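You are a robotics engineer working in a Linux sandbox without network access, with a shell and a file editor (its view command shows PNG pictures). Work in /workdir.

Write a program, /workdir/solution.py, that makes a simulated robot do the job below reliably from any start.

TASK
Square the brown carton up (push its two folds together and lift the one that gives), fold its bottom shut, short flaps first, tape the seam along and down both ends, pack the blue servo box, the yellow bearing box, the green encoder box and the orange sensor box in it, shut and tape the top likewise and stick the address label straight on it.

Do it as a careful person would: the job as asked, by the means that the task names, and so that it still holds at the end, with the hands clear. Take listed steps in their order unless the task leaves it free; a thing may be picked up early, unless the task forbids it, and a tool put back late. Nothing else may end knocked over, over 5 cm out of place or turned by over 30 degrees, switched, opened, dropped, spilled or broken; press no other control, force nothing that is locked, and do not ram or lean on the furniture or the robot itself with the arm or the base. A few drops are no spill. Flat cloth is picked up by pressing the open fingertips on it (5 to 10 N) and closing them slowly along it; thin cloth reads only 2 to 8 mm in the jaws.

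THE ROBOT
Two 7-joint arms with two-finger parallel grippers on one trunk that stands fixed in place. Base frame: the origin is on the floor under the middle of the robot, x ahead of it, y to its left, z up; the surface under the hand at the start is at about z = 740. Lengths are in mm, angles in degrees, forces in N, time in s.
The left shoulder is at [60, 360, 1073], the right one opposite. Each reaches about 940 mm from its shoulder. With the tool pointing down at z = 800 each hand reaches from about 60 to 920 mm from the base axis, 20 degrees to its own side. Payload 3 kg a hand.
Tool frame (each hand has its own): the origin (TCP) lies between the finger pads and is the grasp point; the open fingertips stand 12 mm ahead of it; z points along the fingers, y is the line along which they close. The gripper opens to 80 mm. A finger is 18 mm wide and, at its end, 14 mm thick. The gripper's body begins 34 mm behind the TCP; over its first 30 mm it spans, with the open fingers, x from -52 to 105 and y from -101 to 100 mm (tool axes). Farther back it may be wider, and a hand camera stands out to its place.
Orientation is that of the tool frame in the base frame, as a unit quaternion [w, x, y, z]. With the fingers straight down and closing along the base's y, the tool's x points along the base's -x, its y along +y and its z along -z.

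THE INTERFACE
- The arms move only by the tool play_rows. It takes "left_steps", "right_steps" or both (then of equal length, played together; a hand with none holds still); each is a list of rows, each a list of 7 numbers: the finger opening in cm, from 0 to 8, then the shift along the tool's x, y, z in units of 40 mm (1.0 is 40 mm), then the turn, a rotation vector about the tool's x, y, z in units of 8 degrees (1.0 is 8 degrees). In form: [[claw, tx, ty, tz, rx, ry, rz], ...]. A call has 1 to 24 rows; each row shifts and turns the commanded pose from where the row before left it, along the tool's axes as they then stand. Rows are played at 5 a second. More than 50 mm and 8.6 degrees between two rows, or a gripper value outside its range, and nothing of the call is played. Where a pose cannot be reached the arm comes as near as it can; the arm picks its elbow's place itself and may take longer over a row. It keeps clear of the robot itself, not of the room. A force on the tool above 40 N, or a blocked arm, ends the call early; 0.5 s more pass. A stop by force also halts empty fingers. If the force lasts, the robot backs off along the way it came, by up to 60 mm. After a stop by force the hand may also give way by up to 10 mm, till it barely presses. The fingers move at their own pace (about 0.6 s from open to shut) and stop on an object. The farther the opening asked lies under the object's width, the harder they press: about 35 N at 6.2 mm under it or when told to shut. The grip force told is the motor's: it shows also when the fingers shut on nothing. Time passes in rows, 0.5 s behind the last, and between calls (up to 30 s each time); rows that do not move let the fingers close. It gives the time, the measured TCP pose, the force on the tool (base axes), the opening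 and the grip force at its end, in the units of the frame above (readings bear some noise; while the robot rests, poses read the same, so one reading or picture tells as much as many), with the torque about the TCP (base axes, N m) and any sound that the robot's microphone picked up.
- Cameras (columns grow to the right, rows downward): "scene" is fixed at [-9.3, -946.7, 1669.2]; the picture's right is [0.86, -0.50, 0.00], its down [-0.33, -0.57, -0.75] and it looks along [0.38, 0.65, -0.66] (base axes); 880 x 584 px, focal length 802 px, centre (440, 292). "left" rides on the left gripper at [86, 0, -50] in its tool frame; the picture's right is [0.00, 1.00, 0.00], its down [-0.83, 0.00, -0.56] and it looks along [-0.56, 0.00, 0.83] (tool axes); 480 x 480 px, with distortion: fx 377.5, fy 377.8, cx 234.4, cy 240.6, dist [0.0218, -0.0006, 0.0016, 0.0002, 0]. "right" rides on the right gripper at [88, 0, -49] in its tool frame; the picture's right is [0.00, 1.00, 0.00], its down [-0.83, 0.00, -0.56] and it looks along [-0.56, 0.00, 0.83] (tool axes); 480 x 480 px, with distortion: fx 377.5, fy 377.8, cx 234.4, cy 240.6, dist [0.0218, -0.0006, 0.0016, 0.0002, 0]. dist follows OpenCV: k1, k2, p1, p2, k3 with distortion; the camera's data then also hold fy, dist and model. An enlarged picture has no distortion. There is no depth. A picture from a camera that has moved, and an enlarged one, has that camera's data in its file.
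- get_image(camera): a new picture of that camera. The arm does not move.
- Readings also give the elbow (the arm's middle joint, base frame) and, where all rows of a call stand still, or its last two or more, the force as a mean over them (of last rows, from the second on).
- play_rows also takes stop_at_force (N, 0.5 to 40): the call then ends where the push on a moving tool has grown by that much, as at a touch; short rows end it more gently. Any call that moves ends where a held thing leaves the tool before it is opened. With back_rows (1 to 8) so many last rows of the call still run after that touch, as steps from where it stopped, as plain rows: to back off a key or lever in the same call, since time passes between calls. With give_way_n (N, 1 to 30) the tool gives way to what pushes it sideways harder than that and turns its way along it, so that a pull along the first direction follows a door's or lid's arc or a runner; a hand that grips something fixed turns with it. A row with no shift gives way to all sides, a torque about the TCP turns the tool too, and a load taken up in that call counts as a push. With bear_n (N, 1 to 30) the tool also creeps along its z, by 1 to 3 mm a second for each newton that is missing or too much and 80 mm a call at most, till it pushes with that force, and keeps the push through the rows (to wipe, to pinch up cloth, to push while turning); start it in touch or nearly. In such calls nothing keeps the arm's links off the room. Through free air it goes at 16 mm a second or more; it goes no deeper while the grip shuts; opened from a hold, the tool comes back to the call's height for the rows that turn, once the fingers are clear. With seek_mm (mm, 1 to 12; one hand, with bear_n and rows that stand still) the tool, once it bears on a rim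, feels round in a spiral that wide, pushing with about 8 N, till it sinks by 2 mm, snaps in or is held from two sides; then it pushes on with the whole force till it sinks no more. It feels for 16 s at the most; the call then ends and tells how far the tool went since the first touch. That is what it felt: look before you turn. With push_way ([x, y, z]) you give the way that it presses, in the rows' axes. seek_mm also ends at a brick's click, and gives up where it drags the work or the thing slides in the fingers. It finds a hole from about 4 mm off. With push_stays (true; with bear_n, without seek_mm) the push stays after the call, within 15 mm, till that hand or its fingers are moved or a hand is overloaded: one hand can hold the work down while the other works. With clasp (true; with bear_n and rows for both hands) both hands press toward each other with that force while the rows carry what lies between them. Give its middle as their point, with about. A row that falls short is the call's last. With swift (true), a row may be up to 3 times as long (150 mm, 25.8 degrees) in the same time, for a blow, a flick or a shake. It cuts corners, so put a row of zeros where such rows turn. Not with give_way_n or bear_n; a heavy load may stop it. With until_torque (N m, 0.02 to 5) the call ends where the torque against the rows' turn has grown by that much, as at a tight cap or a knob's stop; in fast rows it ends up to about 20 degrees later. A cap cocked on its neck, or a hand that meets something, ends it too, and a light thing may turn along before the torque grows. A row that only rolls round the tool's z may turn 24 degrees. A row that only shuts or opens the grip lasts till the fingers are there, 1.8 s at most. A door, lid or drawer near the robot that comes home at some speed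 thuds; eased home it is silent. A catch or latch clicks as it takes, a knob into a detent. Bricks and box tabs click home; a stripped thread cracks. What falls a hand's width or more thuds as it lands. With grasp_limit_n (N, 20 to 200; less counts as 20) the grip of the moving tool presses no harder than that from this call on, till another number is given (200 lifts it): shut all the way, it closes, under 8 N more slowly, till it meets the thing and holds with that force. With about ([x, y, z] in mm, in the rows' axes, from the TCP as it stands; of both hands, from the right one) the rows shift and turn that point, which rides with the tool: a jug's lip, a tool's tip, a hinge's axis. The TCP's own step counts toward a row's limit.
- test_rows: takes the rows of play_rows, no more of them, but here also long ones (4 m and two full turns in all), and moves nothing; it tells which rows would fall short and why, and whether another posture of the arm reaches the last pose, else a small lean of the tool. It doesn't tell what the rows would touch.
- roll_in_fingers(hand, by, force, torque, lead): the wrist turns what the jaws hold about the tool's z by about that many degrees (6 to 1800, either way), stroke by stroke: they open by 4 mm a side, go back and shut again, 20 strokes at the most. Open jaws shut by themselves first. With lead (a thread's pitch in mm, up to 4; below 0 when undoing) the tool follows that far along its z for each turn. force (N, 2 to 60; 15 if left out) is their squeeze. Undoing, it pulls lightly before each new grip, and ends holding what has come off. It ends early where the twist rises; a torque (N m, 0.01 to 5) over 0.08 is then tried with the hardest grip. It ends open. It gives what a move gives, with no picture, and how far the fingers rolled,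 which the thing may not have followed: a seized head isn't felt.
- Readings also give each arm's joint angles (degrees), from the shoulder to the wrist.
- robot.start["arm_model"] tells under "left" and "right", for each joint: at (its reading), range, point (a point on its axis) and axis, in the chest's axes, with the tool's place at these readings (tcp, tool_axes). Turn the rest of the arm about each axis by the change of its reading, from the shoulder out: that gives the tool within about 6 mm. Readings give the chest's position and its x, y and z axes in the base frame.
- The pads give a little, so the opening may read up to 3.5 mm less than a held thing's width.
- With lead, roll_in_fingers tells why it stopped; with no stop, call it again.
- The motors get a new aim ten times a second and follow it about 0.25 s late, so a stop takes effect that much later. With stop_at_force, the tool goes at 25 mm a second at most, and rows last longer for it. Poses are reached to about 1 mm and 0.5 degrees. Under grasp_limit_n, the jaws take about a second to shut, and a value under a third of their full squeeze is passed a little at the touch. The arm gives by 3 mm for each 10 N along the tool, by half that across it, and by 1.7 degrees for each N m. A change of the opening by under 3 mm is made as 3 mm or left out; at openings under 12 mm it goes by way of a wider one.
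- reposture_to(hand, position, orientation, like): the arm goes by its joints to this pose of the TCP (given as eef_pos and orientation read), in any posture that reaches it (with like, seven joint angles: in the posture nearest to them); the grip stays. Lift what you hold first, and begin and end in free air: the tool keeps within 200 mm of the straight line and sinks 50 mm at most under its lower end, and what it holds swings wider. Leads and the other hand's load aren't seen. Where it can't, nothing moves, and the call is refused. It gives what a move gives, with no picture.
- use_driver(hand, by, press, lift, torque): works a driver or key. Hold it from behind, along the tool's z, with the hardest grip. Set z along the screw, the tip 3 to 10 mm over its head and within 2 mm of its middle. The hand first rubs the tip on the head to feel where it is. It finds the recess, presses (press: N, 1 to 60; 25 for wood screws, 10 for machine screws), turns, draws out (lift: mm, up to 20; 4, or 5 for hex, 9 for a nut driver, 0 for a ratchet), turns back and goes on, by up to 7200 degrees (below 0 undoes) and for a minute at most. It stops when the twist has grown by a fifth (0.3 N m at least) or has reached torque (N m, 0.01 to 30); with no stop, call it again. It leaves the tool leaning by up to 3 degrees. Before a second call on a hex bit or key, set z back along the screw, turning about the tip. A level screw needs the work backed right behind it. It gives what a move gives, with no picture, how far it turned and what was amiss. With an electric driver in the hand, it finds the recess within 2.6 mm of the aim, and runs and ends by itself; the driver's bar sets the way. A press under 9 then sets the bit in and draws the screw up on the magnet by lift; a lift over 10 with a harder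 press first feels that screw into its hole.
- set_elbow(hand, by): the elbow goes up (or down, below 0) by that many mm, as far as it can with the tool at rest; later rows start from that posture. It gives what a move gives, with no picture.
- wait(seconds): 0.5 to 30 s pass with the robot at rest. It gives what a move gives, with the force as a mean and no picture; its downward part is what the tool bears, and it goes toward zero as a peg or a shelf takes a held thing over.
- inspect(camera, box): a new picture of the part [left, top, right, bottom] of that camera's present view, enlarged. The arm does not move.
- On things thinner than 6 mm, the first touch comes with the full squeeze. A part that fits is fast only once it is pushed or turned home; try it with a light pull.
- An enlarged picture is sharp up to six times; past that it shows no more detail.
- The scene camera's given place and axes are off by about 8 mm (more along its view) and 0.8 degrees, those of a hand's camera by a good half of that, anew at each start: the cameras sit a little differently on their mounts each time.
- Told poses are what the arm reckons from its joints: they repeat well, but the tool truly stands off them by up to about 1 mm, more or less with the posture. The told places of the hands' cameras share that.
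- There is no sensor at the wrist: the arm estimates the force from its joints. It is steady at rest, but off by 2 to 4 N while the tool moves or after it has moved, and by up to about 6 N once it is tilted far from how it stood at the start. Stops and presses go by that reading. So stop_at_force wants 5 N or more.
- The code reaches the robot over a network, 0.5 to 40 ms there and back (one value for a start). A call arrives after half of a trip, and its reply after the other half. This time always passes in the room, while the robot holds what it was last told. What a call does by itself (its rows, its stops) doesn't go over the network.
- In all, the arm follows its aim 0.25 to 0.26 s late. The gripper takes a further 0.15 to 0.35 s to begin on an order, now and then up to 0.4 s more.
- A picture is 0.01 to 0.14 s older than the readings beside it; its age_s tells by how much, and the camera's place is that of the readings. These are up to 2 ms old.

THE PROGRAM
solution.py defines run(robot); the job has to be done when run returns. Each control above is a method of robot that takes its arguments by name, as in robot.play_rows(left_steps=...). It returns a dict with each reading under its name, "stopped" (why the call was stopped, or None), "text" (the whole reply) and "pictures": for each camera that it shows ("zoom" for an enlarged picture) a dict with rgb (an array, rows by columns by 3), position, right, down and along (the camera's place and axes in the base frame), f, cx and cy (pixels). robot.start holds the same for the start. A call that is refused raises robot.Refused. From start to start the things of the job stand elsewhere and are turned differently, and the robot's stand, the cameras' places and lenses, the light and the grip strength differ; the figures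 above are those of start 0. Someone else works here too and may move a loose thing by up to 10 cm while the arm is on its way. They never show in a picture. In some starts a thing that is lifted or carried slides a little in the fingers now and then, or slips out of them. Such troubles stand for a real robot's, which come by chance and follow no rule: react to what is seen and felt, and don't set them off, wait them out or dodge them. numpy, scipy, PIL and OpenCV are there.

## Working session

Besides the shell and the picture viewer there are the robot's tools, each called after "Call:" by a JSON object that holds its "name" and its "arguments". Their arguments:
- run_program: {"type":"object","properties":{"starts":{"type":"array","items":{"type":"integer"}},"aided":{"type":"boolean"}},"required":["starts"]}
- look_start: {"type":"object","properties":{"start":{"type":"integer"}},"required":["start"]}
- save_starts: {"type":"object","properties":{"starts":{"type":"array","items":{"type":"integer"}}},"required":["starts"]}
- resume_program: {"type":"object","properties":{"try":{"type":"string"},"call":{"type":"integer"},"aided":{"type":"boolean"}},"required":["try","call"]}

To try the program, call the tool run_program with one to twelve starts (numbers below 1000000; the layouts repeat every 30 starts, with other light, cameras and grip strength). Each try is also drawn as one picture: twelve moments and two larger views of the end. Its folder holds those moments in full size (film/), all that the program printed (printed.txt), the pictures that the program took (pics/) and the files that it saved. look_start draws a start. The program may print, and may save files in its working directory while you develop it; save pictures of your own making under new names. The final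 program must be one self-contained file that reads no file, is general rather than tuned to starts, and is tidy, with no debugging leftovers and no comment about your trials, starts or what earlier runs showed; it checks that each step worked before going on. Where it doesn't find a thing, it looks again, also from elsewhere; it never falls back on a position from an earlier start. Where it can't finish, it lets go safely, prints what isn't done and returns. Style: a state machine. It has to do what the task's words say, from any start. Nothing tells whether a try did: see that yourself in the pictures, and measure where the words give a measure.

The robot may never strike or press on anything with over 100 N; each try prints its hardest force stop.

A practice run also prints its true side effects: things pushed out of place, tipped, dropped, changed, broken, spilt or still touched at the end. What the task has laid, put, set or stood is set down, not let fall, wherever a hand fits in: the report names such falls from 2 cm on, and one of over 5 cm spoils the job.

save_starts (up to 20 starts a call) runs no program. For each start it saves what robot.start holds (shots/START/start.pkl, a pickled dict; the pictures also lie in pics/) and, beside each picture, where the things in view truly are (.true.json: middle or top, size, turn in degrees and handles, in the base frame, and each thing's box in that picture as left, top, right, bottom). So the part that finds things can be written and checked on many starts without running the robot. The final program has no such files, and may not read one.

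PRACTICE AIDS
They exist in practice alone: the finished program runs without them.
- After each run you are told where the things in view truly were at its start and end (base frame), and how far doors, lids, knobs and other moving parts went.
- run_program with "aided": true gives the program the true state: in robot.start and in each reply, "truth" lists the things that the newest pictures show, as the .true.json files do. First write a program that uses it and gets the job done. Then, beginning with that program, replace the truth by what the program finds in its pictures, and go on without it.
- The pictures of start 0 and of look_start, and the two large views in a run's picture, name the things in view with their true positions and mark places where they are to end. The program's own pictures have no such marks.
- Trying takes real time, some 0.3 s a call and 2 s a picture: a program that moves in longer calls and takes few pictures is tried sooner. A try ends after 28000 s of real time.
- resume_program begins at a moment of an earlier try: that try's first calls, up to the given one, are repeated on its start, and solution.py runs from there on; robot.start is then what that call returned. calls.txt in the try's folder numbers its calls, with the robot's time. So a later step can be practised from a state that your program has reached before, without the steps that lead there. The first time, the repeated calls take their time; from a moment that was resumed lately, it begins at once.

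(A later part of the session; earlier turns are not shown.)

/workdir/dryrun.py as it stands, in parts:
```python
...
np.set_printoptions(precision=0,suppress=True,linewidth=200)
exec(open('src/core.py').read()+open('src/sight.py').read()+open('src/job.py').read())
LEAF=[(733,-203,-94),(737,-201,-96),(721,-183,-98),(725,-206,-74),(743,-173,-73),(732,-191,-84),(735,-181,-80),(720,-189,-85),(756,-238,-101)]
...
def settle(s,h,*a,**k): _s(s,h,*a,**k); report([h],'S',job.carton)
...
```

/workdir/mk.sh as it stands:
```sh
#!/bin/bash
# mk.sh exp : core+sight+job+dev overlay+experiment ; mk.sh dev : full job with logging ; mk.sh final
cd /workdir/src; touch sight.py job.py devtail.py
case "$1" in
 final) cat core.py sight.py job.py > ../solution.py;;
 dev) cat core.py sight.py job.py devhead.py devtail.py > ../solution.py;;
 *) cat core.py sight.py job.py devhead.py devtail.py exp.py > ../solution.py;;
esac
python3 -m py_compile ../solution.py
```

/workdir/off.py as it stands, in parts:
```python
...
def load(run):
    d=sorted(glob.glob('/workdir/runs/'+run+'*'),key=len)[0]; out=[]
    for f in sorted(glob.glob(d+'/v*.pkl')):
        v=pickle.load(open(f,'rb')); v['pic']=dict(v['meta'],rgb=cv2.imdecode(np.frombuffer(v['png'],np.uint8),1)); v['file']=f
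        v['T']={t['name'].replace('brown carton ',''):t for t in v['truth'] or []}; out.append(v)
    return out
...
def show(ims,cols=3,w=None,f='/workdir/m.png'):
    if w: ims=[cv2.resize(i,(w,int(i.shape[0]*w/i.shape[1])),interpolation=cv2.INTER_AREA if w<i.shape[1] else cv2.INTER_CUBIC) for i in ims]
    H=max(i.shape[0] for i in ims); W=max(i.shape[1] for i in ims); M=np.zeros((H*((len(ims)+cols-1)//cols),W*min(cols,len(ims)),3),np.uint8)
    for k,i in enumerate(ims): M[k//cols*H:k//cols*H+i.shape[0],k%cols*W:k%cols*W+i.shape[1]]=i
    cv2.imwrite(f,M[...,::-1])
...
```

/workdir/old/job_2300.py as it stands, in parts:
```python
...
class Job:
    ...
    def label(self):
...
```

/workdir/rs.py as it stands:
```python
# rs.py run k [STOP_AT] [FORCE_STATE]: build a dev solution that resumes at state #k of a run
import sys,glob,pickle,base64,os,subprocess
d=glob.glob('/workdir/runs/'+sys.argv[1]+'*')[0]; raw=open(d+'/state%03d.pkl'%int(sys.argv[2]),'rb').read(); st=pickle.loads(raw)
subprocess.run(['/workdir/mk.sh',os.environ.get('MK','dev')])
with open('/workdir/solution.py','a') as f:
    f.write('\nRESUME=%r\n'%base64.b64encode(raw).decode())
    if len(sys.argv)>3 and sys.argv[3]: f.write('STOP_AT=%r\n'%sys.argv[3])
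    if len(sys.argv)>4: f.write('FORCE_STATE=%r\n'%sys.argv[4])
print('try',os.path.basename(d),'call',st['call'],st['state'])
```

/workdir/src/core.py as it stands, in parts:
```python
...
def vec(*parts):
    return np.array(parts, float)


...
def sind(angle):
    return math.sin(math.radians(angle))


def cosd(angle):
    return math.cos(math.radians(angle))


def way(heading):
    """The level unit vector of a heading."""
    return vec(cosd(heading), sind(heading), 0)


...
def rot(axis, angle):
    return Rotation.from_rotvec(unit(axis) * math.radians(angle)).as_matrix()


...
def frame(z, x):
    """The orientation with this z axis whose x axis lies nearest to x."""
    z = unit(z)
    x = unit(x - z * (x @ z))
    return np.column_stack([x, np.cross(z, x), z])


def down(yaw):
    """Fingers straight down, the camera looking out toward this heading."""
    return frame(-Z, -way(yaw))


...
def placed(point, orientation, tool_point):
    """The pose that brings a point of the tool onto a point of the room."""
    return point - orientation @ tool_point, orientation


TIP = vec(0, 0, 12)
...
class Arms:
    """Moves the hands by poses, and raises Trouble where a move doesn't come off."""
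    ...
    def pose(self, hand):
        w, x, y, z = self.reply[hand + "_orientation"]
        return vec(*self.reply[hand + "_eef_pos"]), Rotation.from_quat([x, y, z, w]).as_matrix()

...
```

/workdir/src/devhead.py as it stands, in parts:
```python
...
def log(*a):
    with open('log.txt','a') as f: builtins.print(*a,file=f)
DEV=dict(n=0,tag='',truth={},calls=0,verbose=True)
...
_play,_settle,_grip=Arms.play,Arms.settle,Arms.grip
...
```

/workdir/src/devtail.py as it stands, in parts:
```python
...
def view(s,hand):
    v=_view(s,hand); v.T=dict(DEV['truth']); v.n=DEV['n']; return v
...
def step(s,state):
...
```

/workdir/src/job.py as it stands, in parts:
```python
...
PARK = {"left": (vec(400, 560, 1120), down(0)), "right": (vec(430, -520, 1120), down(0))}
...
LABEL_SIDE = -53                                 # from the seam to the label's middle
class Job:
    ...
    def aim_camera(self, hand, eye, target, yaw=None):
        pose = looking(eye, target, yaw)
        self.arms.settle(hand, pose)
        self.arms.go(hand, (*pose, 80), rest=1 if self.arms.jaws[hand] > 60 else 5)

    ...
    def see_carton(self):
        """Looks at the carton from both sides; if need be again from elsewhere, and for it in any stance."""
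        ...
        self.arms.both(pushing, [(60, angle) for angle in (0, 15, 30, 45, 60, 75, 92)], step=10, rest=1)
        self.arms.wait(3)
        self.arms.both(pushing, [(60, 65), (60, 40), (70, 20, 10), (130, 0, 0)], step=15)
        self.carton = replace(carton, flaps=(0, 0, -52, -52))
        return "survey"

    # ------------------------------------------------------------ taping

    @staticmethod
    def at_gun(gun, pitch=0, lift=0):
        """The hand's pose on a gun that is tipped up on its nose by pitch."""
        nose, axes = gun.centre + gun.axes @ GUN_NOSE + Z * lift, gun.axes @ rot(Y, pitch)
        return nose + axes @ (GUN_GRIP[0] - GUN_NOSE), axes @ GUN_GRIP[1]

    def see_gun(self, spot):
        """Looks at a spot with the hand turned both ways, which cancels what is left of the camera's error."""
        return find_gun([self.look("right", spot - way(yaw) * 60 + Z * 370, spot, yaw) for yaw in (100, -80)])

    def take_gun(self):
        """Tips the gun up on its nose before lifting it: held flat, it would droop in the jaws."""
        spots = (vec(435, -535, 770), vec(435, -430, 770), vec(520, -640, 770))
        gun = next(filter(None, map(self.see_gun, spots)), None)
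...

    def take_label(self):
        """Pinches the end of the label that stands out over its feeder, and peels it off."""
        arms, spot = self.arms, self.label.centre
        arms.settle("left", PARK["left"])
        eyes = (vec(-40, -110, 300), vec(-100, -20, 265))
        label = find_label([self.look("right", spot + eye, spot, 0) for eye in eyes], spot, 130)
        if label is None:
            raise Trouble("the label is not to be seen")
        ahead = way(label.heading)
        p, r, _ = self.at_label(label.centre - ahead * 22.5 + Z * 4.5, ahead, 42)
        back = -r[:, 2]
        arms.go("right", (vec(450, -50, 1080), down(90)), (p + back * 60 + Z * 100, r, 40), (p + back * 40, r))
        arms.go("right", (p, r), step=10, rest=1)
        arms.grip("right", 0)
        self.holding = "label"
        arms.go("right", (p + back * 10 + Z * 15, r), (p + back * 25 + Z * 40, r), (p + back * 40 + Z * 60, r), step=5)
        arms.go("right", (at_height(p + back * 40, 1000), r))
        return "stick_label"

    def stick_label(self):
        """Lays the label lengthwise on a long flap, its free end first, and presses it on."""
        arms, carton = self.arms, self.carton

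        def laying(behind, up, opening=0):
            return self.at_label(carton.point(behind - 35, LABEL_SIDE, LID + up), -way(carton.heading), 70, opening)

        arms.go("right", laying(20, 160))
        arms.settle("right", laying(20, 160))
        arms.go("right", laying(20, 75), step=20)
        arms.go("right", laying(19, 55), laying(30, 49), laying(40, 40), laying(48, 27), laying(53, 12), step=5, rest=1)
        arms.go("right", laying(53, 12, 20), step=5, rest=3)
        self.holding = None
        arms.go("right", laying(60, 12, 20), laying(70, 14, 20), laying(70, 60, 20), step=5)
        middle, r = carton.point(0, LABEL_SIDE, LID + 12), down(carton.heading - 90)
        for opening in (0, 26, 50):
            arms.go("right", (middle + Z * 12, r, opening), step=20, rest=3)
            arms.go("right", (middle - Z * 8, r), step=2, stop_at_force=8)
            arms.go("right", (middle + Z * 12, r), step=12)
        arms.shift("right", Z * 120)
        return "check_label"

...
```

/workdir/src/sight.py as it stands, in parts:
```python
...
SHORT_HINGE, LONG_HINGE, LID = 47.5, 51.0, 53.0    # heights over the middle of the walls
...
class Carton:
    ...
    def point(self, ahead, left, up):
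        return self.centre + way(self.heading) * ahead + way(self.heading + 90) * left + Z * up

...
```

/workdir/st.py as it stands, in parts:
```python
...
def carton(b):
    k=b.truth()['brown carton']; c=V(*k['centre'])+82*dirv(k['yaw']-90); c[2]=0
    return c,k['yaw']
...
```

```bash
cd /workdir && for s in 37 26; do awk '/== #.* take_label/,/== #.* check_label/' runs/067_start$s/log.txt | grep -v aim_cam | head -36| sed 's/ q \[.*//; s/array//g' | cut -c1-150; done; for s in 28 18; do grep INHAND runs/067_start$s/log.txt | sed 's/array//g'| cut -c1-100; done
```

```text
== #2 take_label t=56 call 27 cpu 11
58.8 take_label:1302 Sl [ 400  560 1120] e [-0.4  0.3 -0.3] F [-1.8  0.5  0.7] op 80.0
  LABEL v12 [568.3 115.1 815.5] h22.0 tilt 0 0.82 | true [568.0, 114.0, 815.0] h-68.0 tilt 0
72.1 take_label:1310 r [512  92 855] e [ 0.1 -0.6 -0.4] F [-2.8  0.5  0.4] op 40.1
73.6 take_label:1311 r [539 103 828] e [-0.2 -0.8 -0.5] F [-1.4 -1.8  0.9] op 40.1
74.8 take_label:1312 Gr [539 103 828] e [0.  0.4 5.4] F [-2.4 -1.9 11.8] op 0.4 gf 27.0
76.3 take_label:1314 r [532 101 850] e [-0.8 -0.5 -0.9] F [-0.4  1.1 -3.3] op 0.4
  INHAND v13 (([  0.2, -10.1,  37.9]), [564.0, 113.0, 831.0], -68.0, 24, [50.0, 75.0, 0.0])
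78.5 take_label:1314 r [522  96 885] e [-0.1 -0.2  0. ] F [-1.7  0.5 -0.4] op 0.4
  INHAND v14 (([ 1.1,  1.4, 40.1]), [549.0, 106.0, 857.0], -68.0, 45, [50.0, 75.0, 0.0])
80.5 take_label:1314 r [512  92 915] e [-0.8 -0.4  0.1] F [-3.5  0.1 -0.8] op 0.4
  INHAND v15 (([ 0.8,  1.3, 40.2]), [538.0, 102.0, 887.0], -68.0, 46, [50.0, 75.0, 0.0])
81.5 take_label:1315 r [ 512   92 1000] e [-0.6 -0.7 -0.6] F [-0.8 -0.4 -0.7] op 0.4
  INHAND v16 (([ 1. ,  2.5, 39.5]), [537.0, 101.0, 971.0], -68.0, 47, [50.0, 75.0, 0.0])
== #3 stick_label t=82 call 44 cpu 13
86.3 stick_label:1325 r [ 391 -230  918] e [-0.2  0.1  0. ] F [-0.4  1.5 -1.2] op 0.4
  INHAND v17 (([ 0.6,  0.6, 40.8]), [380.0, -238.0, 879.0], 130.0, 72, [50.0, 75.0, 0.0])
87.4 stick_label:1326 Sr [ 391 -230  918] e [-0.1  0.2  0.1] F [-0.6  2.1 -1.6] op 0.4
88.9 stick_label:1327 r [ 391 -230  833] e [-0.1 -0.6 -0.4] F [0.5 0.  0. ] op 0.4
  INHAND v18 (([ 1.3,  0.9, 40.3]), [380.0, -238.0, 794.0], 130.0, 72, [50.0, 75.0, 0.0])
90.7 stick_label:1328 r [ 390 -231  813] e [0.4 0.3 0. ] F [-1.1  0.9 -1.2] op 0.4
  INHAND v19 (([  1.9, -13.1,  37.3]), [370.0, -245.0, 782.0], 129.0, 40, [50.0, 75.0, 0.0])
92.1 stick_label:1328 r [ 398 -224  807] e [-0.2  0.1  0.2] F [-2.7 -0.6  0.1] op 0.4
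  INHAND v20 (([  2. , -15.1,  35.1]), [377.0, -239.0, 779.0], 129.0, 42, [50.0, 75.0, 0.0])
93.5 stick_label:1328 r [ 406 -217  798] e [-0.4  0.3 -0.1] F [-0.1 -1.1  0.2] op 0.4
  INHAND v21 (([  1.6, -18.7,  31.8]), [383.0, -234.0, 774.0], 129.0, 31, [50.0, 75.0, 0.0])
95.1 stick_label:1328 r [ 412 -212  785] e [-0.6  0.1 -0.1] F [-1.   0.1  0.1] op 0.4
  INHAND v22 (([  2. , -23. ,  25.9]), [387.0, -230.0, 768.0], 129.0, 9, [50.0, 75.0, 0.0])
96.7 stick_label:1328 r [ 416 -209  770] e [0.7 0.2 6.7] F [-6.7 -3.3 23.6] op 1.9
  INHAND v23 (([  0.5, -24.3,  22.3]), [393.0, -228.0, 764.0], 130.0, 0, [50.0, 75.0, 0.0])
98.3 stick_label:1329 r [ 409 -215  773] e [-0.2  0.2  0. ] F [-0.3  1.1 -1.3] op 19.9
  INHAND v24 (([  0.7, -20.5,  20.4]), [388.0, -231.0, 761.0], 130.0, 0, [50.0, 75.0, 0.0])
101.9 stick_label:1331 r [ 422 -204  821] e [-0.5 -0.2 -0.5] F [ 0.5  0.8 -3.4] op 19.9
103.6 stick_label:1334 r [ 399 -223  770] e [0.1 0.  0.1] F [-0.4 -0.4  0.3] op 0.0
  ?? stopped in row 5 (right hand) the force on the tool changed by as much as was asked; the commanded pose now lies on the row's line, as far along 
  stopped: stopped in row 5 (right hand): the force on the tool changed by as much as was asked; the commanded pose now lies on the row's line, as far
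== #2 take_label t=58 call 27 cpu 14
60.5 take_label:1302 Sl [ 400  560 1120] e [-0.2  0.2 -0.1] F [ 0.4 -1.4 -0.5] op 80.0
  LABEL v12 [582.6 121.6 815.5] h14.7 tilt 0 0.81 | true [583.0, 122.0, 815.0] h-76.0 tilt 0
71.7 take_label:1310 r [523 106 855] e [-0.7  0.7 -0.1] F [1.8 2.6 0.9] op 40.0
73.2 take_label:1311 r [552 114 828] e [-0.4 -0.4 -0.6] F [1.8 1.4 0.3] op 40.0
74.3 take_label:1312 Gr [552 114 828] e [-0.9  0.8  6.3] F [-1.8 -1.3 12.7] op 0.3 gf 43.1
75.8 take_label:1314 r [545 112 850] e [-0.7  0.  -1.2] F [ 1.6  0.6 -0.5] op 0.3
  INHAND v13 (([  0. , -11.6,  39.1]), [580.0, 121.0, 831.0], -75.0, 22, [50.0, 75.0, 0.0])
78.0 take_label:1314 r [534 109 885] e [-0.8  0.2 -0.4] F [ 2.4  1.8 -1.3] op 0.3
  INHAND v14 (([-0.1,  1.4, 42.4]), [563.0, 117.0, 855.0], -75.0, 45, [50.0, 75.0, 0.0])
79.9 take_label:1314 r [523 106 915] e [-1.2 -0.  -0.7] F [ 1.9  2.2 -2. ] op 0.3
  INHAND v15 (([ 1. ,  1.4, 43.5]), [553.0, 113.0, 884.0], -74.0, 45, [50.0, 75.0, 0.0])
80.9 take_label:1315 r [ 523  106 1000] e [-1.3 -0.2 -0.4] F [ 3.1  3.7 -0.6] op 0.3
  INHAND v16 (([ 0.5,  2.2, 43.3]), [552.0, 113.0, 969.0], -74.0, 47, [50.0, 75.0, 0.0])
== #3 stick_label t=81 call 44 cpu 15
85.5 stick_label:1325 r [ 447 -214  918] e [-0.9 -0.2  0. ] F [ 2.1  0.5 -0.2] op 0.3
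  INHAND v17 (([ 0.7,  0.8, 42.9]), [435.0, -222.0, 877.0], 131.0, 71, [50.0, 75.0, 0.0])
86.4 stick_label:1326 Sr [ 447 -214  918] e [-0.1 -0.9 -0.1] F [ 1.6  0.3 -0.2] op 0.3
87.9 stick_label:1327 r [ 447 -214  833] e [ 0.  -0.3 -0.3] F [ 1.  -0.5  0.6] op 0.3
  INHAND v18 (([ 0.8,  1.2, 43.5]), [436.0, -222.0, 791.0], 131.0, 72, [50.0, 75.0, 0.0])
89.6 stick_label:1328 r [ 446 -214  813] e [-0.2 -0.4 -0.1] F [ 0.5 -1.5  0.4] op 0.3
  INHAND v19 (([  0.5, -10.7,  38.5]), [428.0, -229.0, 780.0], 130.0, 14, [50.0, 75.0, 0.0])
91.0 stick_label:1328 r [ 455 -207  807] e [-0.3  0.2  0.1] F [ 0.7 -2.3  0.2] op 0.3
  INHAND v20 (([  1.3, -16.3,  37.5]), [432.0, -224.0, 777.0], 130.0, 39, [50.0, 75.0, 0.0])
92.3 stick_label:1328 r [ 462 -201  798] e [0.2 0.3 0.3] F [-0.3 -1.4  1.5] op 0.3
  INHAND v21 (([  1.6, -18.8,  34.4]), [439.0, -218.0, 772.0], 130.0, 29, [50.0, 75.0, 0.0])
93.9 stick_label:1328 r [ 469 -196  785] e [-0.5 -0.3 -0.4] F [0.5 0.5 1.6] op 0.0
  INHAND v22 (([  1.4, -23.4,  27.9]), [443.0, -215.0, 766.0], 130.0, 0, [50.0, 75.0, 0.0])
95.5 stick_label:1328 r [ 472 -192  770] e [3.7 2.6 8.6] F [ 1.2  1.9 18.6] op 2.2
  INHAND v23 (([  1.7, -27.5,  27.3]), [448.0, -211.0, 762.0], 130.0, 0, [50.0, 75.0, 0.0])
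97.0 stick_label:1329 r [ 465 -198  773] e [ 0.1  0.3 -0.2] F [ 0.6  1.3 -0.5] op 20.1
  INHAND v24 (([  1.9, -21.9,  23.7]), [442.0, -215.0, 758.0], 130.0, 0, [50.0, 75.0, 0.0])
100.6 stick_label:1331 r [ 478 -187  821] e [-0.5 -0.1  0.1] F [ 0.5 -1.6 -1.7] op 20.1
102.3 stick_label:1334 r [ 455 -206  770] e [ 0.3 -0.4 -0.3] F [ 1.6 -0.4  0.2] op 0.0
  ?? stopped in row 4 (right hand) the force on the tool changed by as much as was asked; the commanded pose now lies on the row's line, as far along 
  stopped: stopped in row 4 (right hand): the force on the tool changed by as much as was asked; the commanded pose now lies on the row's line, as far
  INHAND v13 (([  2.4, -11.2,  41.6]), [531.0, 116.0, 830.0], -100.0, 21, [50.0, 75.0, 0.0])
  INHAND v14 (([ 3. ,  1.9, 44.7]), [514.0, 118.0, 853.0], -100.0, 45, [50.0, 75.0, 0.0])
  INHAND v15 (([ 2.8,  1.2, 44.7]), [502.0, 120.0, 884.0], -100.0, 45, [50.0, 75.0, 0.0])
  INHAND v16 (([ 2.1,  2.2, 44.9]), [502.0, 121.0, 968.0], -100.0, 46, [50.0, 75.0, 0.0])
  INHAND v17 (([ 1.9,  0.7, 44.9]), [405.0, -185.0, 875.0], 130.0, 71, [50.0, 75.0, 0.0])
  INHAND v18 (([ 2.3,  1.6, 45. ]), [405.0, -185.0, 790.0], 130.0, 72, [50.0, 75.0, 0.0])
  INHAND v19 (([ 3.4, -9.9, 38.7]), [398.0, -190.0, 780.0], 130.0, 9, [50.0, 75.0, 0.0])
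  INHAND v20 (([  2.3, -16.3,  38.2]), [402.0, -188.0, 776.0], 130.0, 37, [50.0, 75.0, 0.0])
  INHAND v21 (([  2.1, -19.8,  34.3]), [408.0, -183.0, 772.0], 130.0, 27, [50.0, 75.0, 0.0])
  INHAND v22 (([  1.6, -23.2,  28.7]), [414.0, -179.0, 766.0], 130.0, 1, [50.0, 75.0, 0.0])
  INHAND v23 (([  2. , -29.6,  26. ]), [418.0, -175.0, 762.0], 130.0, 1, [50.0, 75.0, 0.0])
  INHAND v24 (([  2.7, -21. ,  21.4]), [413.0, -178.0, 760.0], 130.0, 0, [50.0, 75.0, 0.0])
  INHAND v13 (([  1.3, -10.4,  37.9]), [556.0, 109.0, 831.0], -60.0, 23, [50.0, 75.0, 0.0])
  INHAND v14 (([ 1.1,  0.9, 41. ]), [541.0, 101.0, 857.0], -60.0, 45, [50.0, 75.0, 0.0])
  INHAND v15 (([ 1. ,  1.4, 41.4]), [531.0, 95.0, 886.0], -60.0, 45, [50.0, 75.0, 0.0])
  INHAND v16 (([ 1.5,  1.1, 40.4]), [531.0, 94.0, 972.0], -60.0, 46, [50.0, 75.0, 0.0])
  INHAND v17 (([ 0.5,  0.7, 40.6]), [418.0, -207.0, 879.0], 130.0, 71, [50.0, 75.0, 0.0])
  INHAND v18 (([ 1. ,  0.7, 40.5]), [419.0, -207.0, 794.0], 130.0, 72, [50.0, 75.0, 0.0])
  INHAND v19 (([  1.1, -11.8,  37.3]), [410.0, -214.0, 782.0], 130.0, 49, [50.0, 75.0, 0.0])
  INHAND v20 (([  1.5, -14.3,  35.6]), [417.0, -208.0, 778.0], 130.0, 42, [50.0, 75.0, 0.0])
  INHAND v21 (([  1.1, -18.3,  32.2]), [423.0, -203.0, 774.0], 130.0, 33, [50.0, 75.0, 0.0])
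  INHAND v22 (([  1.7, -22. ,  26.8]), [427.0, -199.0, 767.0], 130.0, 6, [50.0, 75.0, 0.0])
  INHAND v23 (([  1.4, -25.3,  23.1]), [431.0, -196.0, 763.0], 130.0, 3, [50.0, 75.0, 0.0])
  INHAND v24 (([  2.4, -21.8,  19.2]), [425.0, -199.0, 762.0], 130.0, 1, [50.0, 75.0, 0.0])
```

```bash
cd /workdir && cat > src/exp.py <<'EOF'
def experiment(job,state):
    arms=job.arms; _go=Arms.go
    job.see_carton(); arms.settle('right',PARK['right'])
    c=job.carton
    def inhand():
        DEV['truth']={}; job.view('left'); job.view('right'); t=DEV['truth'].get('address label'); p,r=arms.pose('right')
        log('  INHAND v%d'%DEV['n'],t and ((vec(*t['centre'])-p)@r,(vec(*t['centre'])-c.point(0,LABEL_SIDE,LID))@rot(Z,c.heading),t.get('yaw'),t.get('tilt')))
    def go(s,hand,*a,**k):
        for w in a: out=_go(s,hand,w,**k); inhand()
        return out
    s=job.step('take_label')
    job.aim_camera('left',c.point(-200,130,200),c.point(0,LABEL_SIDE,LID+10))
    Arms.go=go
    s=job.step(s)
    Arms.go=_go
    arms.settle('left',PARK['left'])
    s=job.step(s)
EOF
MK=exp python3 rs.py 066_start37 62
```

```text
try 066_start37 call 500 take_label
```

Call:
{"name": "resume_program", "arguments": {"try": "066_start37", "call": 500, "aided": true}}

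```text
start 37: the program ran to its end; ended at 1201 s after 92 calls; force stops 1, the hardest at 40 N; side effects: none; picture: runs/068_start37/film.png
truly, at the start (base frame, mm): blue servo box middle [447.0, 189.0, 769.0], turned -89.0 degrees; brown carton inside top [364.0, -157.0, 823.0], turned -97.0 degrees; yellow bearing box middle [449.0, 94.0, 763.0], turned -89.0 degrees; green encoder box middle [361.0, 187.0, 766.0], turned -89.0 degrees; orange sensor box middle [363.0, 92.0, 767.0], turned -89.0 degrees; address label middle [568.0, 114.0, 815.0], turned -68.0 degrees; label feeder middle [610.0, 131.0, 777.0], turned -68.0 degrees; carton leaflet middle [737.0, -201.0, 873.0], turned -96.0 degrees; brown carton back top flap middle [480.0, -332.0, 751.0], turned to 0.0 degrees (shut 90.0, open 0.0); brown carton front top flap middle [499.0, -174.0, 742.0], turned to 0.0 degrees (shut 90.0, open 0.0); brown carton left top flap middle [499.0, -143.0, 748.0], turned to 0.0 degrees (shut 90.0, open 0.0); brown carton right top flap middle [473.0, -362.0, 745.0], turned to -0.0 degrees (shut 90.0, open 0.0); picking board middle [400.0, 143.0, 744.0], turned -89.0 degrees; brown carton back wall middle [389.0, -321.0, 751.0], turned to 178.0 degrees (shut 90.0, open 0.0); brown carton left wall middle [412.0, -133.0, 748.0], turned to 2.0 degrees (shut 90.0, open 0.0); brown carton right wall middle [386.0, -352.0, 745.0], turned to 2.0 degrees (shut 90.0, open 0.0)
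truly, at the end (base frame, mm): brown carton middle [388.0, -135.0, 792.0], turned 39.0 degrees; address label middle [474.0, -239.0, 845.0], turned 129.0 degrees; brown carton back top flap middle [467.0, -229.0, 843.0], turned to 90.1 degrees (shut 90.0, open 0.0); brown carton back wall middle [493.0, -261.0, 792.0], turned to 90.3 degrees (shut 90.0, open 0.0); brown carton left top flap middle [385.0, -243.0, 839.0], turned to 90.2 degrees (shut 90.0, open 0.0); brown carton right top flap middle [495.0, -153.0, 839.0], turned to 90.4 degrees (shut 90.0, open 0.0); brown carton front top flap middle [414.0, -166.0, 843.0], turned to 90.3 degrees (shut 90.0, open 0.0); carton leaflet middle [737.0, -201.0, 873.0], turned -96.0 degrees; brown carton left wall middle [354.0, -269.0, 792.0], turned to 89.7 degrees (shut 90.0, open 0.0); brown carton right wall middle [527.0, -127.0, 792.0], turned to 89.7 degrees (shut 90.0, open 0.0); red tape gun middle [439.0, -539.0, 769.0], turned 17.0 degrees; green hose plug middle [406.0, 492.0, 756.0], turned 0.0 degrees; blue hose plug middle [365.0, 492.0, 756.0], turned 0.0 degrees; red hose plug middle [447.0, 492.0, 756.0], turned 0.0 degrees; yellow hose plug middle [324.0, 492.0, 756.0], turned 0.0 degrees; hose board middle [380.0, 720.0, 744.0], turned -90.0 degrees
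truly, parts that move: brown carton back top flap turns from 90 (shut) to 0 (open) degrees: 0 at the start, -94.2 to 90.3 on the way, 90.1 at the end; brown carton front top flap turns from 90 (shut) to 0 (open) degrees: 0 at the start, -94 to 90.3 on the way, 90.3 at the end; brown carton left top flap turns from 90 (shut) to 0 (open) degrees: 0 at the start, 0 to 151.7 on the way, 90.2 at the end; brown carton right top flap turns from 90 (shut) to 0 (open) degrees: -0 at the start, -0.2 to 152.3 on the way, 90.4 at the end; brown carton back wall turns from 90 (shut) to 0 (open) degrees: 178 at the start, 45 to 178 on the way, 90.3 at the end; brown carton left wall turns from 90 (shut) to 0 (open) degrees: 2 at the start, 2 to 135 on the way, 89.7 at the end; brown carton right wall turns from 90 (shut) to 0 (open) degrees: 2 at the start, 2 to 135 on the way, 89.7 at the end; brown carton left bottom flap turns from 90 (shut) to 0 (open) degrees: 0 at the start, 0 to 152.4 on the way, 89.7 at the end
The carton is packed, taped and labelled.
```

```bash
cd /workdir; awk '/== #.* stick_label/,/== #.* check_label/' runs/068_start37/log.txt | grep -v -e aim_cam -e stopped | head -44| sed 's/ q \[.*//; s/array//g' | cut -c1-150; python3 - <<'EOF'
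from off import *
vs=[v for v in load('068_start37') if v['hand']=='left' and v['tag']=='stick_label']
ims=[np.ascontiguousarray(np.rot90(v['pic']['rgb'],2))[130:400,90:390] for v in vs[1:13]]
show(ims,4,330)
EOF
```

```text
== #63 stick_label t=1147 call 521 cpu 4
1153.5 stick_label:1325 r [ 466 -245 1017] e [-1.5  0.   2.2] F [-0.7  0.8 -0.8] op 0.4
  INHAND v102 (([-0.7,  1.1, 40. ]), ([-24.5,   0.3, 135.5]), 128.0, 72)
1157.4 stick_label:1326 Sr [ 466 -245 1017] e [0.1 0.2 0.2] F [-0.6  0.9 -1.4] op 0.4
1158.9 stick_label:1327 r [ 466 -245  932] e [ 0.1 -0.5  0.1] F [-2.3 -1.2 -0.2] op 0.4
  INHAND v104 (([ 0.1,  1.1, 39.9]), ([-23.7,  -0.4,  48.5]), 128.0, 72)
1160.8 stick_label:1328 r [ 465 -245  912] e [0.5 0.2 0. ] F [-0.4  0.8  1.8] op 0.4
  INHAND v106 (([ 0. , -6.1, 38.2]), ([-30.1,  -0.3,  32.5]), 128.0, 40)
1162.2 stick_label:1328 r [ 474 -238  906] e [ 0.2 -0.1  0. ] F [-2.2 -1.5 -0.1] op 0.4
  INHAND v108 (([ -0.1, -10.8,  37.7]), ([-23.7,  -0.4,  28.5]), 128.0, 50)
1163.7 stick_label:1328 r [ 481 -232  897] e [ 0.1 -0.5  0.1] F [-1.1 -0.5  1.8] op 0.4
  INHAND v110 (([  0.1, -15.5,  34.2]), ([-17.3,  -0.4,  24.5]), 128.0, 41)
1165.3 stick_label:1328 r [ 487 -227  884] e [ 0.1  0.3 -0.1] F [-0.3 -0.8  0.1] op 0.4
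  INHAND v112 (([ -0.5, -19.6,  29.1]), ([-10.9,  -0.5,  17.5]), 128.0, 27)
1167.0 stick_label:1328 r [ 491 -224  869] e [-0.5 -0.2  1.9] F [-6.  -2.7  7.1] op 0.4
  INHAND v114 (([ -1.1, -23.7,  23.4]), ([-8.7, -0.9, 11.5]), 129.0, 0)
1168.6 stick_label:1329 r [ 484 -230  872] e [ 0.1  0.3 -0.8] F [-0.7  0.8 -0.7] op 20.3
  INHAND v116 (([ -1.8, -14.5,  21.6]), ([-8. , -1.6, 10.5]), 129.0, 0)
1169.7 stick_label:1331 r [ 489 -225  872] e [-0.2  0.7 -0.6] F [-0.9  0.1  0.4] op 20.3
  INHAND v118 (([ -1.3, -17.8,  23. ]), ([-4.5, -0.5, 10.5]), 129.0, 12)
1171.0 stick_label:1331 r [ 497 -219  874] e [-0.1  0.3 -0.4] F [-2.4 -0.9  0.4] op 20.3
  INHAND v120 (([ -1.3, -19.2,  37.5]), ([-0.9, -0.8, -0.5]), 129.0, 0)
1173.6 stick_label:1331 r [ 497 -219  920] e [-0.3  0.2 -0.2] F [-1.9  0.7 -0.2] op 20.3
  INHAND v122 (([-1.4, -3.3, 80.9]), ([-0.9, -0.8, -0.5]), 129.0, 0)
1175.5 stick_label:1334 r [ 474 -238  870] e [0.  0.4 0. ] F [-2.2  0.4 -0.6] op 0.0
  INHAND v124 (([-1.2, -1.1, 24.5]), ([-0.9, -0.8, -0.5]), 129.0, 0)
1177.8 stick_label:1335 r [ 474 -237  858] e [0. 0. 0.] F [-2.1 -0.2  1.5] op 0.0
  INHAND v126 (([-1.2, -1. , 12.6]), ([-0.9, -0.8, -0.5]), 129.0, 0)
1178.6 stick_label:1336 r [ 474 -238  870] e [ 0.  -0.7  0.4] F [-1.3 -0.2 -0.9] op 0.0
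  INHAND v128 (([-0.4, -0.5, 24.9]), ([-0.9, -0.8, -0.5]), 129.0, 0)
1180.5 stick_label:1334 r [ 474 -238  870] e [-0.3 -0.7 -0.2] F [-2.1 -0.4 -1. ] op 26.0
  INHAND v130 (([-0.5, -0.2, 24.3]), ([-0.9, -0.8, -0.5]), 129.0, 0)
1182.7 stick_label:1335 r [ 474 -238  858] e [0. 0. 0.] F [-2.9  0.9  1.5] op 26.0
  INHAND v132 (([-0.7, -1. , 12.5]), ([-0.9, -0.8, -0.5]), 129.0, 0)
1183.7 stick_label:1336 r [ 474 -238  870] e [-0.2 -0.2  0.1] F [-1.5 -0.6 -1.4] op 26.0
  INHAND v134 (([-0.7, -0.8, 24.6]), ([-0.9, -0.8, -0.5]), 129.0, 0)
1185.6 stick_label:1334 r [ 474 -238  870] e [-0.3 -0.3  0. ] F [-1.7 -0.5 -1.3] op 50.0
  INHAND v136 (([-0.7, -0.6, 24.5]), ([-0.9, -0.8, -0.5]), 129.0, 0)
1187.8 stick_label:1335 r [ 474 -238  858] e [0. 0. 0.] F [-2.  -1.4  3.1] op 50.0
  INHAND v138 (([-0.9, -0.7, 12.6]), ([-0.9, -0.8, -0.5]), 129.0, 0)
1188.6 stick_label:1336 r [ 474 -238  870] e [-0.1 -0.6  0.1] F [-2.6 -0.7 -0.1] op 50.0
  INHAND v140 (([-0.5, -0.5, 24.6]), ([-0.9, -0.8, -0.5]), 129.0, 0)
1189.9 stick_label:1337 r [ 474 -238  990] e [ 0.6 -0.4  0.5] F [-1.8 -0.5 -1.4] op 50.0
  INHAND v142 (([ -0.8,  -1.1, 145. ]), ([-0.9, -0.8, -0.5]), 129.0, 0)
```

View /workdir/m.png

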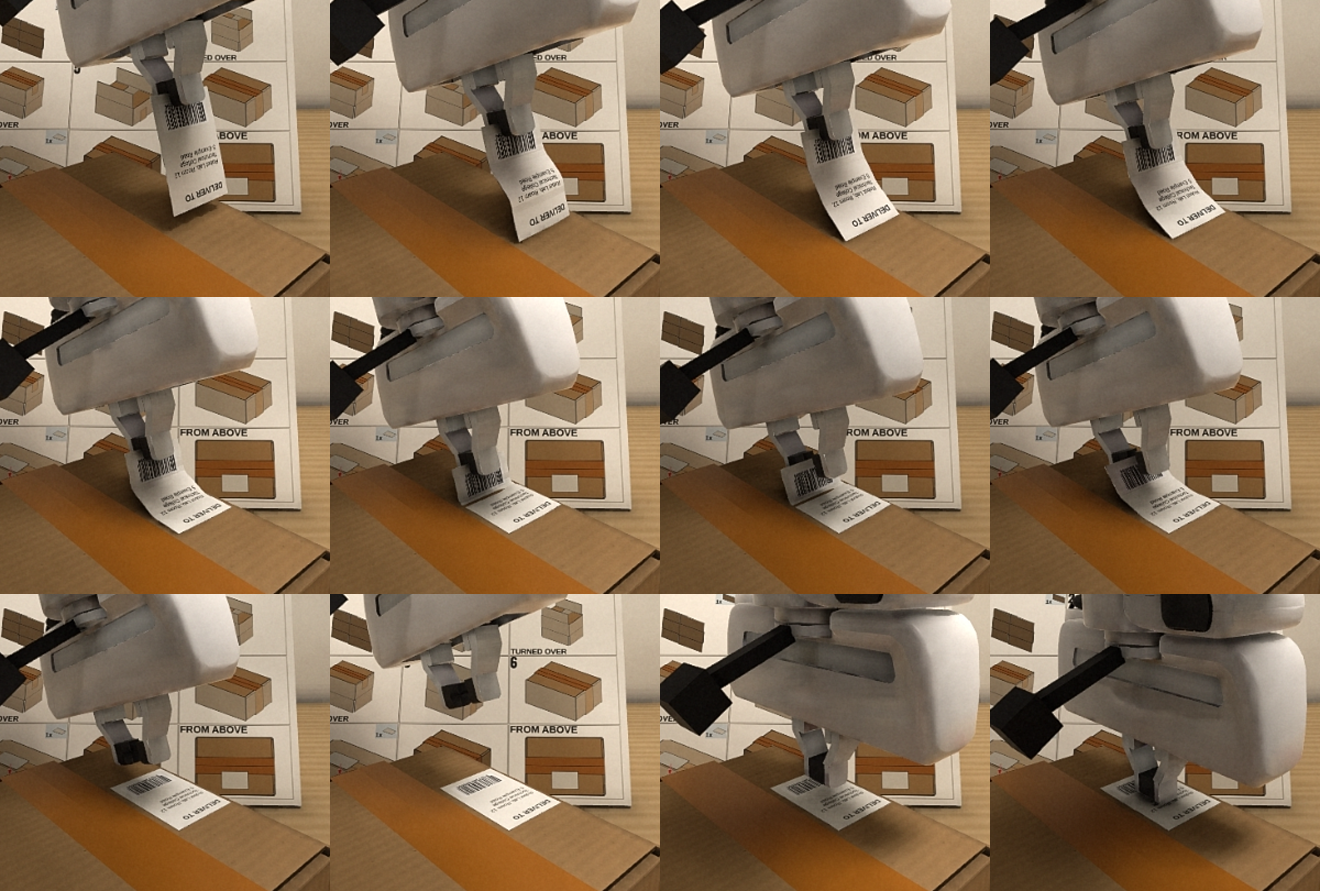

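```bash
cd /workdir && cat > src/exp.py <<'EOF'
def experiment(job,state):
    arms=job.arms; _go=Arms.go
    c=job.carton
    def inhand():
        DEV['truth']={}; job.view('right'); t=DEV['truth'].get('address label'); p,r=arms.pose('right')
        log('  INHAND v%d'%DEV['n'],t and ((vec(*t['centre'])-p)@r,(vec(*t['centre'])-c.point(0,LABEL_SIDE,LID))@rot(Z,c.heading),t.get('yaw'),t.get('tilt')))
    def go(s,hand,*a,**k):
        out=_go(s,hand,*a,**k); inhand()
        return out
    s=job.step('take_label')
    Arms.go=go
    s=job.step(s)
    Arms.go=_go
    s=job.step(s)
EOF
MK=exp python3 rs.py 066_start37 62
```

```text
try 066_start37 call 500 take_label
```

Call:
{"name": "resume_program", "arguments": {"try": "066_start37", "call": 500, "aided": true}}

```text
start 37: the program ran to its end; ended at 1167 s after 49 calls; force stops 0; side effects: none; picture: runs/069_start37/film.png
truly, at the start (base frame, mm): blue servo box middle [447.0, 189.0, 769.0], turned -89.0 degrees; brown carton inside top [364.0, -157.0, 823.0], turned -97.0 degrees; yellow bearing box middle [449.0, 94.0, 763.0], turned -89.0 degrees; green encoder box middle [361.0, 187.0, 766.0], turned -89.0 degrees; orange sensor box middle [363.0, 92.0, 767.0], turned -89.0 degrees; address label middle [568.0, 114.0, 815.0], turned -68.0 degrees; label feeder middle [610.0, 131.0, 777.0], turned -68.0 degrees; carton leaflet middle [737.0, -201.0, 873.0], turned -96.0 degrees; brown carton back top flap middle [480.0, -332.0, 751.0], turned to 0.0 degrees (shut 90.0, open 0.0); brown carton front top flap middle [499.0, -174.0, 742.0], turned to 0.0 degrees (shut 90.0, open 0.0); brown carton left top flap middle [499.0, -143.0, 748.0], turned to 0.0 degrees (shut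 90.0, open 0.0); brown carton right top flap middle [473.0, -362.0, 745.0], turned to -0.0 degrees (shut 90.0, open 0.0); picking board middle [400.0, 143.0, 744.0], turned -89.0 degrees; brown carton back wall middle [389.0, -321.0, 751.0], turned to 178.0 degrees (shut 90.0, open 0.0); brown carton left wall middle [412.0, -133.0, 748.0], turned to 2.0 degrees (shut 90.0, open 0.0); brown carton right wall middle [386.0, -352.0, 745.0], turned to 2.0 degrees (shut 90.0, open 0.0)
truly, at the end (base frame, mm): brown carton middle [389.0, -135.0, 792.0], turned 39.0 degrees; address label middle [473.0, -240.0, 845.0], turned 130.0 degrees; brown carton back top flap middle [467.0, -229.0, 843.0], turned to 90.2 degrees (shut 90.0, open 0.0); brown carton back wall middle [493.0, -261.0, 792.0], turned to 90.3 degrees (shut 90.0, open 0.0); brown carton left top flap middle [386.0, -243.0, 839.0], turned to 90.2 degrees (shut 90.0, open 0.0); brown carton right top flap middle [496.0, -152.0, 839.0], turned to 90.4 degrees (shut 90.0, open 0.0); brown carton front top flap middle [414.0, -166.0, 843.0], turned to 90.3 degrees (shut 90.0, open 0.0); brown carton left wall middle [355.0, -269.0, 792.0], turned to 89.7 degrees (shut 90.0, open 0.0); carton leaflet middle [737.0, -201.0, 873.0], turned -96.0 degrees; brown carton right wall middle [527.0, -127.0, 792.0], turned to 89.7 degrees (shut 90.0, open 0.0); red tape gun middle [439.0, -539.0, 769.0], turned 17.0 degrees; green hose plug middle [406.0, 492.0, 756.0], turned 0.0 degrees; blue hose plug middle [365.0, 492.0, 756.0], turned 0.0 degrees; red hose plug middle [447.0, 492.0, 756.0], turned 0.0 degrees; yellow hose plug middle [324.0, 492.0, 756.0], turned 0.0 degrees; hose board middle [380.0, 720.0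, 744.0], turned -90.0 degrees
truly, parts that move: brown carton back top flap turns from 90 (shut) to 0 (open) degrees: 0 at the start, 0 to 90.2 on the way, 90.2 at the end; brown carton front top flap turns from 90 (shut) to 0 (open) degrees: 0 at the start, 0 to 90.3 on the way, 90.3 at the end; brown carton left top flap turns from 90 (shut) to 0 (open) degrees: 0 at the start, 0 to 90.3 on the way, 90.2 at the end; brown carton right top flap turns from 90 (shut) to 0 (open) degrees: -0 at the start, -0 to 90.4 on the way, 90.4 at the end; brown carton back wall turns from 90 (shut) to 0 (open) degrees: 178 at the start, 90.3 to 178 on the way, 90.3 at the end; brown carton left wall turns from 90 (shut) to 0 (open) degrees: 2 at the start, 2 to 89.7 on the way, 89.7 at the end; brown carton right wall turns from 90 (shut) to 0 (open) degrees: 2 at the start, 2 to 89.7 on the way, 89.7 at the end
The carton is packed, taped and labelled.
```

```bash
cd /workdir; awk '/== #.* stick_label/,/== #.* check_label/' runs/069_start37/log.txt | grep -v -e aim_cam -e stopped | head -24| sed 's/ q \[.*//; s/array//g' | cut -c1-150
```

```text
== #63 stick_label t=1127 call 512 cpu 1
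1131.7 stick_label:1325 r [ 466 -247 1017] e [-0.2  0.2  0.3] F [-2.5  0.2  0.6] op 0.4
  INHAND v99 (([ 0.7,  0.9, 40.2]), ([-23.7,   1.2, 133.5]), 130.0, 72)
1132.8 stick_label:1326 Sr [ 466 -247 1017] e [-0.1  0.2  0.3] F [-2.1  0.2  0.9] op 0.4
1134.3 stick_label:1327 r [ 466 -247  932] e [ 0.2 -0.1 -0.3] F [-0.1  0.5  1.3] op 0.4
  INHAND v100 (([ 1.2,  0.7, 39.7]), ([-23.7,   1.2,  48.5]), 130.0, 72)
1138.9 stick_label:1328 r [ 491 -226  869] e [-0.3 -0.1  1.5] F [-3.7 -4.3  8.1] op 0.4
  INHAND v101 (([  1.2, -23.4,  22.8]), ([-8. ,  1.2, 11.5]), 130.0, 0)
1140.5 stick_label:1329 r [ 484 -232  872] e [-0.2  0.6 -0.3] F [-0.2  0.9  0. ] op 20.3
  INHAND v102 (([  0.1, -13.7,  17.6]), ([-5.9,  0.7, 14.5]), 130.0, 30)
1144.1 stick_label:1331 r [ 497 -221  920] e [ 0.  -0.  -0.3] F [-0.8 -0.7 -1.4] op 20.3
  INHAND v103 (([ 0.4, -3.5, 80.8]), ([-0.9,  0.4, -0.5]), 130.0, 0)
1145.9 stick_label:1334 r [ 474 -240  870] e [0.2 0.  0.1] F [-1.8  0.9  1.3] op 0.0
  INHAND v104 (([ 0.5, -0.9, 24.6]), ([-0.9,  0.4, -0.5]), 130.0, 0)
1148.2 stick_label:1335 r [ 474 -240  857] e [0. 0. 0.] F [-1.2 -2.1  3.1] op 0.0
  INHAND v105 (([ 0.4, -0.8, 12.4]), ([-0.9,  0.4, -0.5]), 130.0, 0)
1149.2 stick_label:1336 r [ 474 -240  870] e [-0.   0.3  0.6] F [-0.2 -0.2 -0.5] op 0.0
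  INHAND v106 (([ 0. , -1.1, 25.1]), ([-0.9,  0.4, -0.5]), 130.0, 0)
1151.0 stick_label:1334 r [ 474 -240  870] e [-0.2  0.3  0.5] F [-0.1 -0.3  0.1] op 26.0
  INHAND v107 (([-0.1, -1. , 25. ]), ([-0.9,  0.4, -0.5]), 130.0, 0)
1153.3 stick_label:1335 r [ 474 -240  858] e [0. 0. 0.] F [-1.1 -1.2  2. ] op 26.0
  INHAND v108 (([ 0.3, -0.9, 12.8]), ([-0.9,  0.4, -0.5]), 130.0, 0)
1154.1 stick_label:1336 r [ 474 -240  870] e [-0.1  0.3 -0.6] F [-1.  -0.8 -0.8] op 26.0
  INHAND v109 (([ 0.1, -1.1, 23.9]), ([-0.9,  0.4, -0.5]), 130.0, 0)
```

```bash
cd /workdir && cp src/job.py old/job_066.py && cp src/core.py old/core_066.py && cp src/sight.py old/sight_066.py && python3 - <<'EOF'
s=open('src/job.py').read()
old=s[s.index("    @staticmethod\n    def at_label"):s.index("    def take_label")]
new='''    @staticmethod
    def at_label(tip, ahead, pitch):
        """The pose whose fingertips are at tip, one over the other, pointing ahead and pitched down."""
        return placed(tip, frame(ahead * cosd(pitch) - Z * sind(pitch), np.cross(ahead, Z)), TIP)

'''
s=s.replace(old,new)
s=s.replace("p, r, _ = self.at_label(label.centre - ahead * 22.5 + Z * 4.5, ahead, 42)","p, r = self.at_label(label.centre - ahead * 19 + Z * 6, ahead, 42)")
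s=s.replace('''        def laying(behind, up, opening=0):
            return self.at_label(carton.point(behind - 35, LABEL_SIDE, LID + up), -way(carton.heading), 70, opening)
''','''        def laying(behind, up):
            return self.at_label(carton.point(behind - 35, LABEL_SIDE, LID + up), -way(carton.heading), 70)
''')
s=s.replace('''laying(48, 27), laying(53, 12), step=5, rest=1)
        arms.go("right", laying(53, 12, 20), step=5, rest=3)
        self.holding = None
        arms.go("right", laying(60, 12, 20), laying(70, 14, 20), laying(70, 60, 20), step=5)
''','''laying(48, 27), laying(53, 14), step=5, rest=1)
        arms.grip("right", 14)
        self.holding = None
        arms.go("right", laying(60, 13), laying(72, 15), laying(72, 60), step=4)
''')
open('src/job.py','w').write(s)
EOF
cat > src/exp.py <<'EOF'
def experiment(job,state):
    arms=job.arms; _go=Arms.go; _grip=Arms.grip
    c=job.carton
    def inhand():
        DEV['truth']={}; job.view('right'); t=DEV['truth'].get('address label'); p,r=arms.pose('right')
        log('  INHAND v%d'%DEV['n'],t and ((vec(*t['centre'])-p)@r,(vec(*t['centre'])-c.point(0,LABEL_SIDE,LID))@rot(Z,c.heading),t.get('yaw'),t.get('tilt')))
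    def go(s,hand,*a,**k):
        out=_go(s,hand,*a,**k)
        if 'stop_at_force' not in k and k.get('step')!=12 and k.get('rest')!=3: inhand()
        return out
    def grip(s,*a,**k):
        out=_grip(s,*a,**k); inhand(); return out
    s=job.step('take_label')
    Arms.go,Arms.grip=go,grip
    s=job.step(s)
    Arms.go=_go
    s=job.step(s)
EOF
MK=exp python3 rs.py 066_start37 62
```

```text
try 066_start37 call 500 take_label
```

Call:
{"name": "resume_program", "arguments": {"try": "066_start37", "call": 500, "aided": true}}

```text
start 37: the program ran to its end; ended at 1166 s after 40 calls; force stops 0; side effects: none; picture: runs/070_start37/film.png
truly, at the start (base frame, mm): blue servo box middle [447.0, 189.0, 769.0], turned -89.0 degrees; brown carton inside top [364.0, -157.0, 823.0], turned -97.0 degrees; yellow bearing box middle [449.0, 94.0, 763.0], turned -89.0 degrees; green encoder box middle [361.0, 187.0, 766.0], turned -89.0 degrees; orange sensor box middle [363.0, 92.0, 767.0], turned -89.0 degrees; address label middle [568.0, 114.0, 815.0], turned -68.0 degrees; label feeder middle [610.0, 131.0, 777.0], turned -68.0 degrees; carton leaflet middle [737.0, -201.0, 873.0], turned -96.0 degrees; brown carton back top flap middle [480.0, -332.0, 751.0], turned to 0.0 degrees (shut 90.0, open 0.0); brown carton front top flap middle [499.0, -174.0, 742.0], turned to 0.0 degrees (shut 90.0, open 0.0); brown carton left top flap middle [499.0, -143.0, 748.0], turned to 0.0 degrees (shut 90.0, open 0.0); brown carton right top flap middle [473.0, -362.0, 745.0], turned to -0.0 degrees (shut 90.0, open 0.0); picking board middle [400.0, 143.0, 744.0], turned -89.0 degrees; brown carton back wall middle [389.0, -321.0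, 751.0], turned to 178.0 degrees (shut 90.0, open 0.0); brown carton left wall middle [412.0, -133.0, 748.0], turned to 2.0 degrees (shut 90.0, open 0.0); brown carton right wall middle [386.0, -352.0, 745.0], turned to 2.0 degrees (shut 90.0, open 0.0)
truly, at the end (base frame, mm): brown carton middle [390.0, -135.0, 792.0], turned 40.0 degrees; address label middle [477.0, -237.0, 845.0], turned 131.0 degrees; brown carton back top flap middle [470.0, -228.0, 843.0], turned to 90.2 degrees (shut 90.0, open 0.0); brown carton left top flap middle [389.0, -243.0, 839.0], turned to 90.2 degrees (shut 90.0, open 0.0); brown carton back wall middle [496.0, -259.0, 792.0], turned to 90.3 degrees (shut 90.0, open 0.0); brown carton right top flap middle [497.0, -151.0, 839.0], turned to 90.3 degrees (shut 90.0, open 0.0); brown carton front top flap middle [416.0, -166.0, 843.0], turned to 90.3 degrees (shut 90.0, open 0.0); brown carton left wall middle [358.0, -270.0, 792.0], turned to 89.7 degrees (shut 90.0, open 0.0); carton leaflet middle [737.0, -201.0, 873.0], turned -96.0 degrees; brown carton right wall middle [528.0, -125.0, 792.0], turned to 89.7 degrees (shut 90.0, open 0.0); red tape gun middle [439.0, -539.0, 769.0], turned 17.0 degrees; green hose plug middle [406.0, 492.0, 756.0], turned 0.0 degrees; blue hose plug middle [365.0, 492.0, 756.0], turned 0.0 degrees; red hose plug middle [447.0, 492.0, 756.0], turned 0.0 degrees; yellow hose plug middle [324.0, 492.0, 756.0], turned 0.0 degrees; hose board middle [380.0, 720.0, 744.0], turned -90.0 degrees
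truly, parts that move: brown carton back top flap turns from 90 (shut) to 0 (open) degrees: 0 at the start, 0 to 90.2 on the way, 90.2 at the end; brown carton front top flap turns from 90 (shut) to 0 (open) degrees: 0 at the start, 0 to 90.3 on the way, 90.3 at the end; brown carton left top flap turns from 90 (shut) to 0 (open) degrees: 0 at the start, 0 to 90.3 on the way, 90.2 at the end; brown carton right top flap turns from 90 (shut) to 0 (open) degrees: -0 at the start, -0 to 90.4 on the way, 90.3 at the end; brown carton back wall turns from 90 (shut) to 0 (open) degrees: 178 at the start, 90.3 to 178 on the way, 90.3 at the end; brown carton left wall turns from 90 (shut) to 0 (open) degrees: 2 at the start, 2 to 89.7 on the way, 89.7 at the end; brown carton right wall turns from 90 (shut) to 0 (open) degrees: 2 at the start, 2 to 89.7 on the way, 89.7 at the end
The carton is packed, taped and labelled.
```

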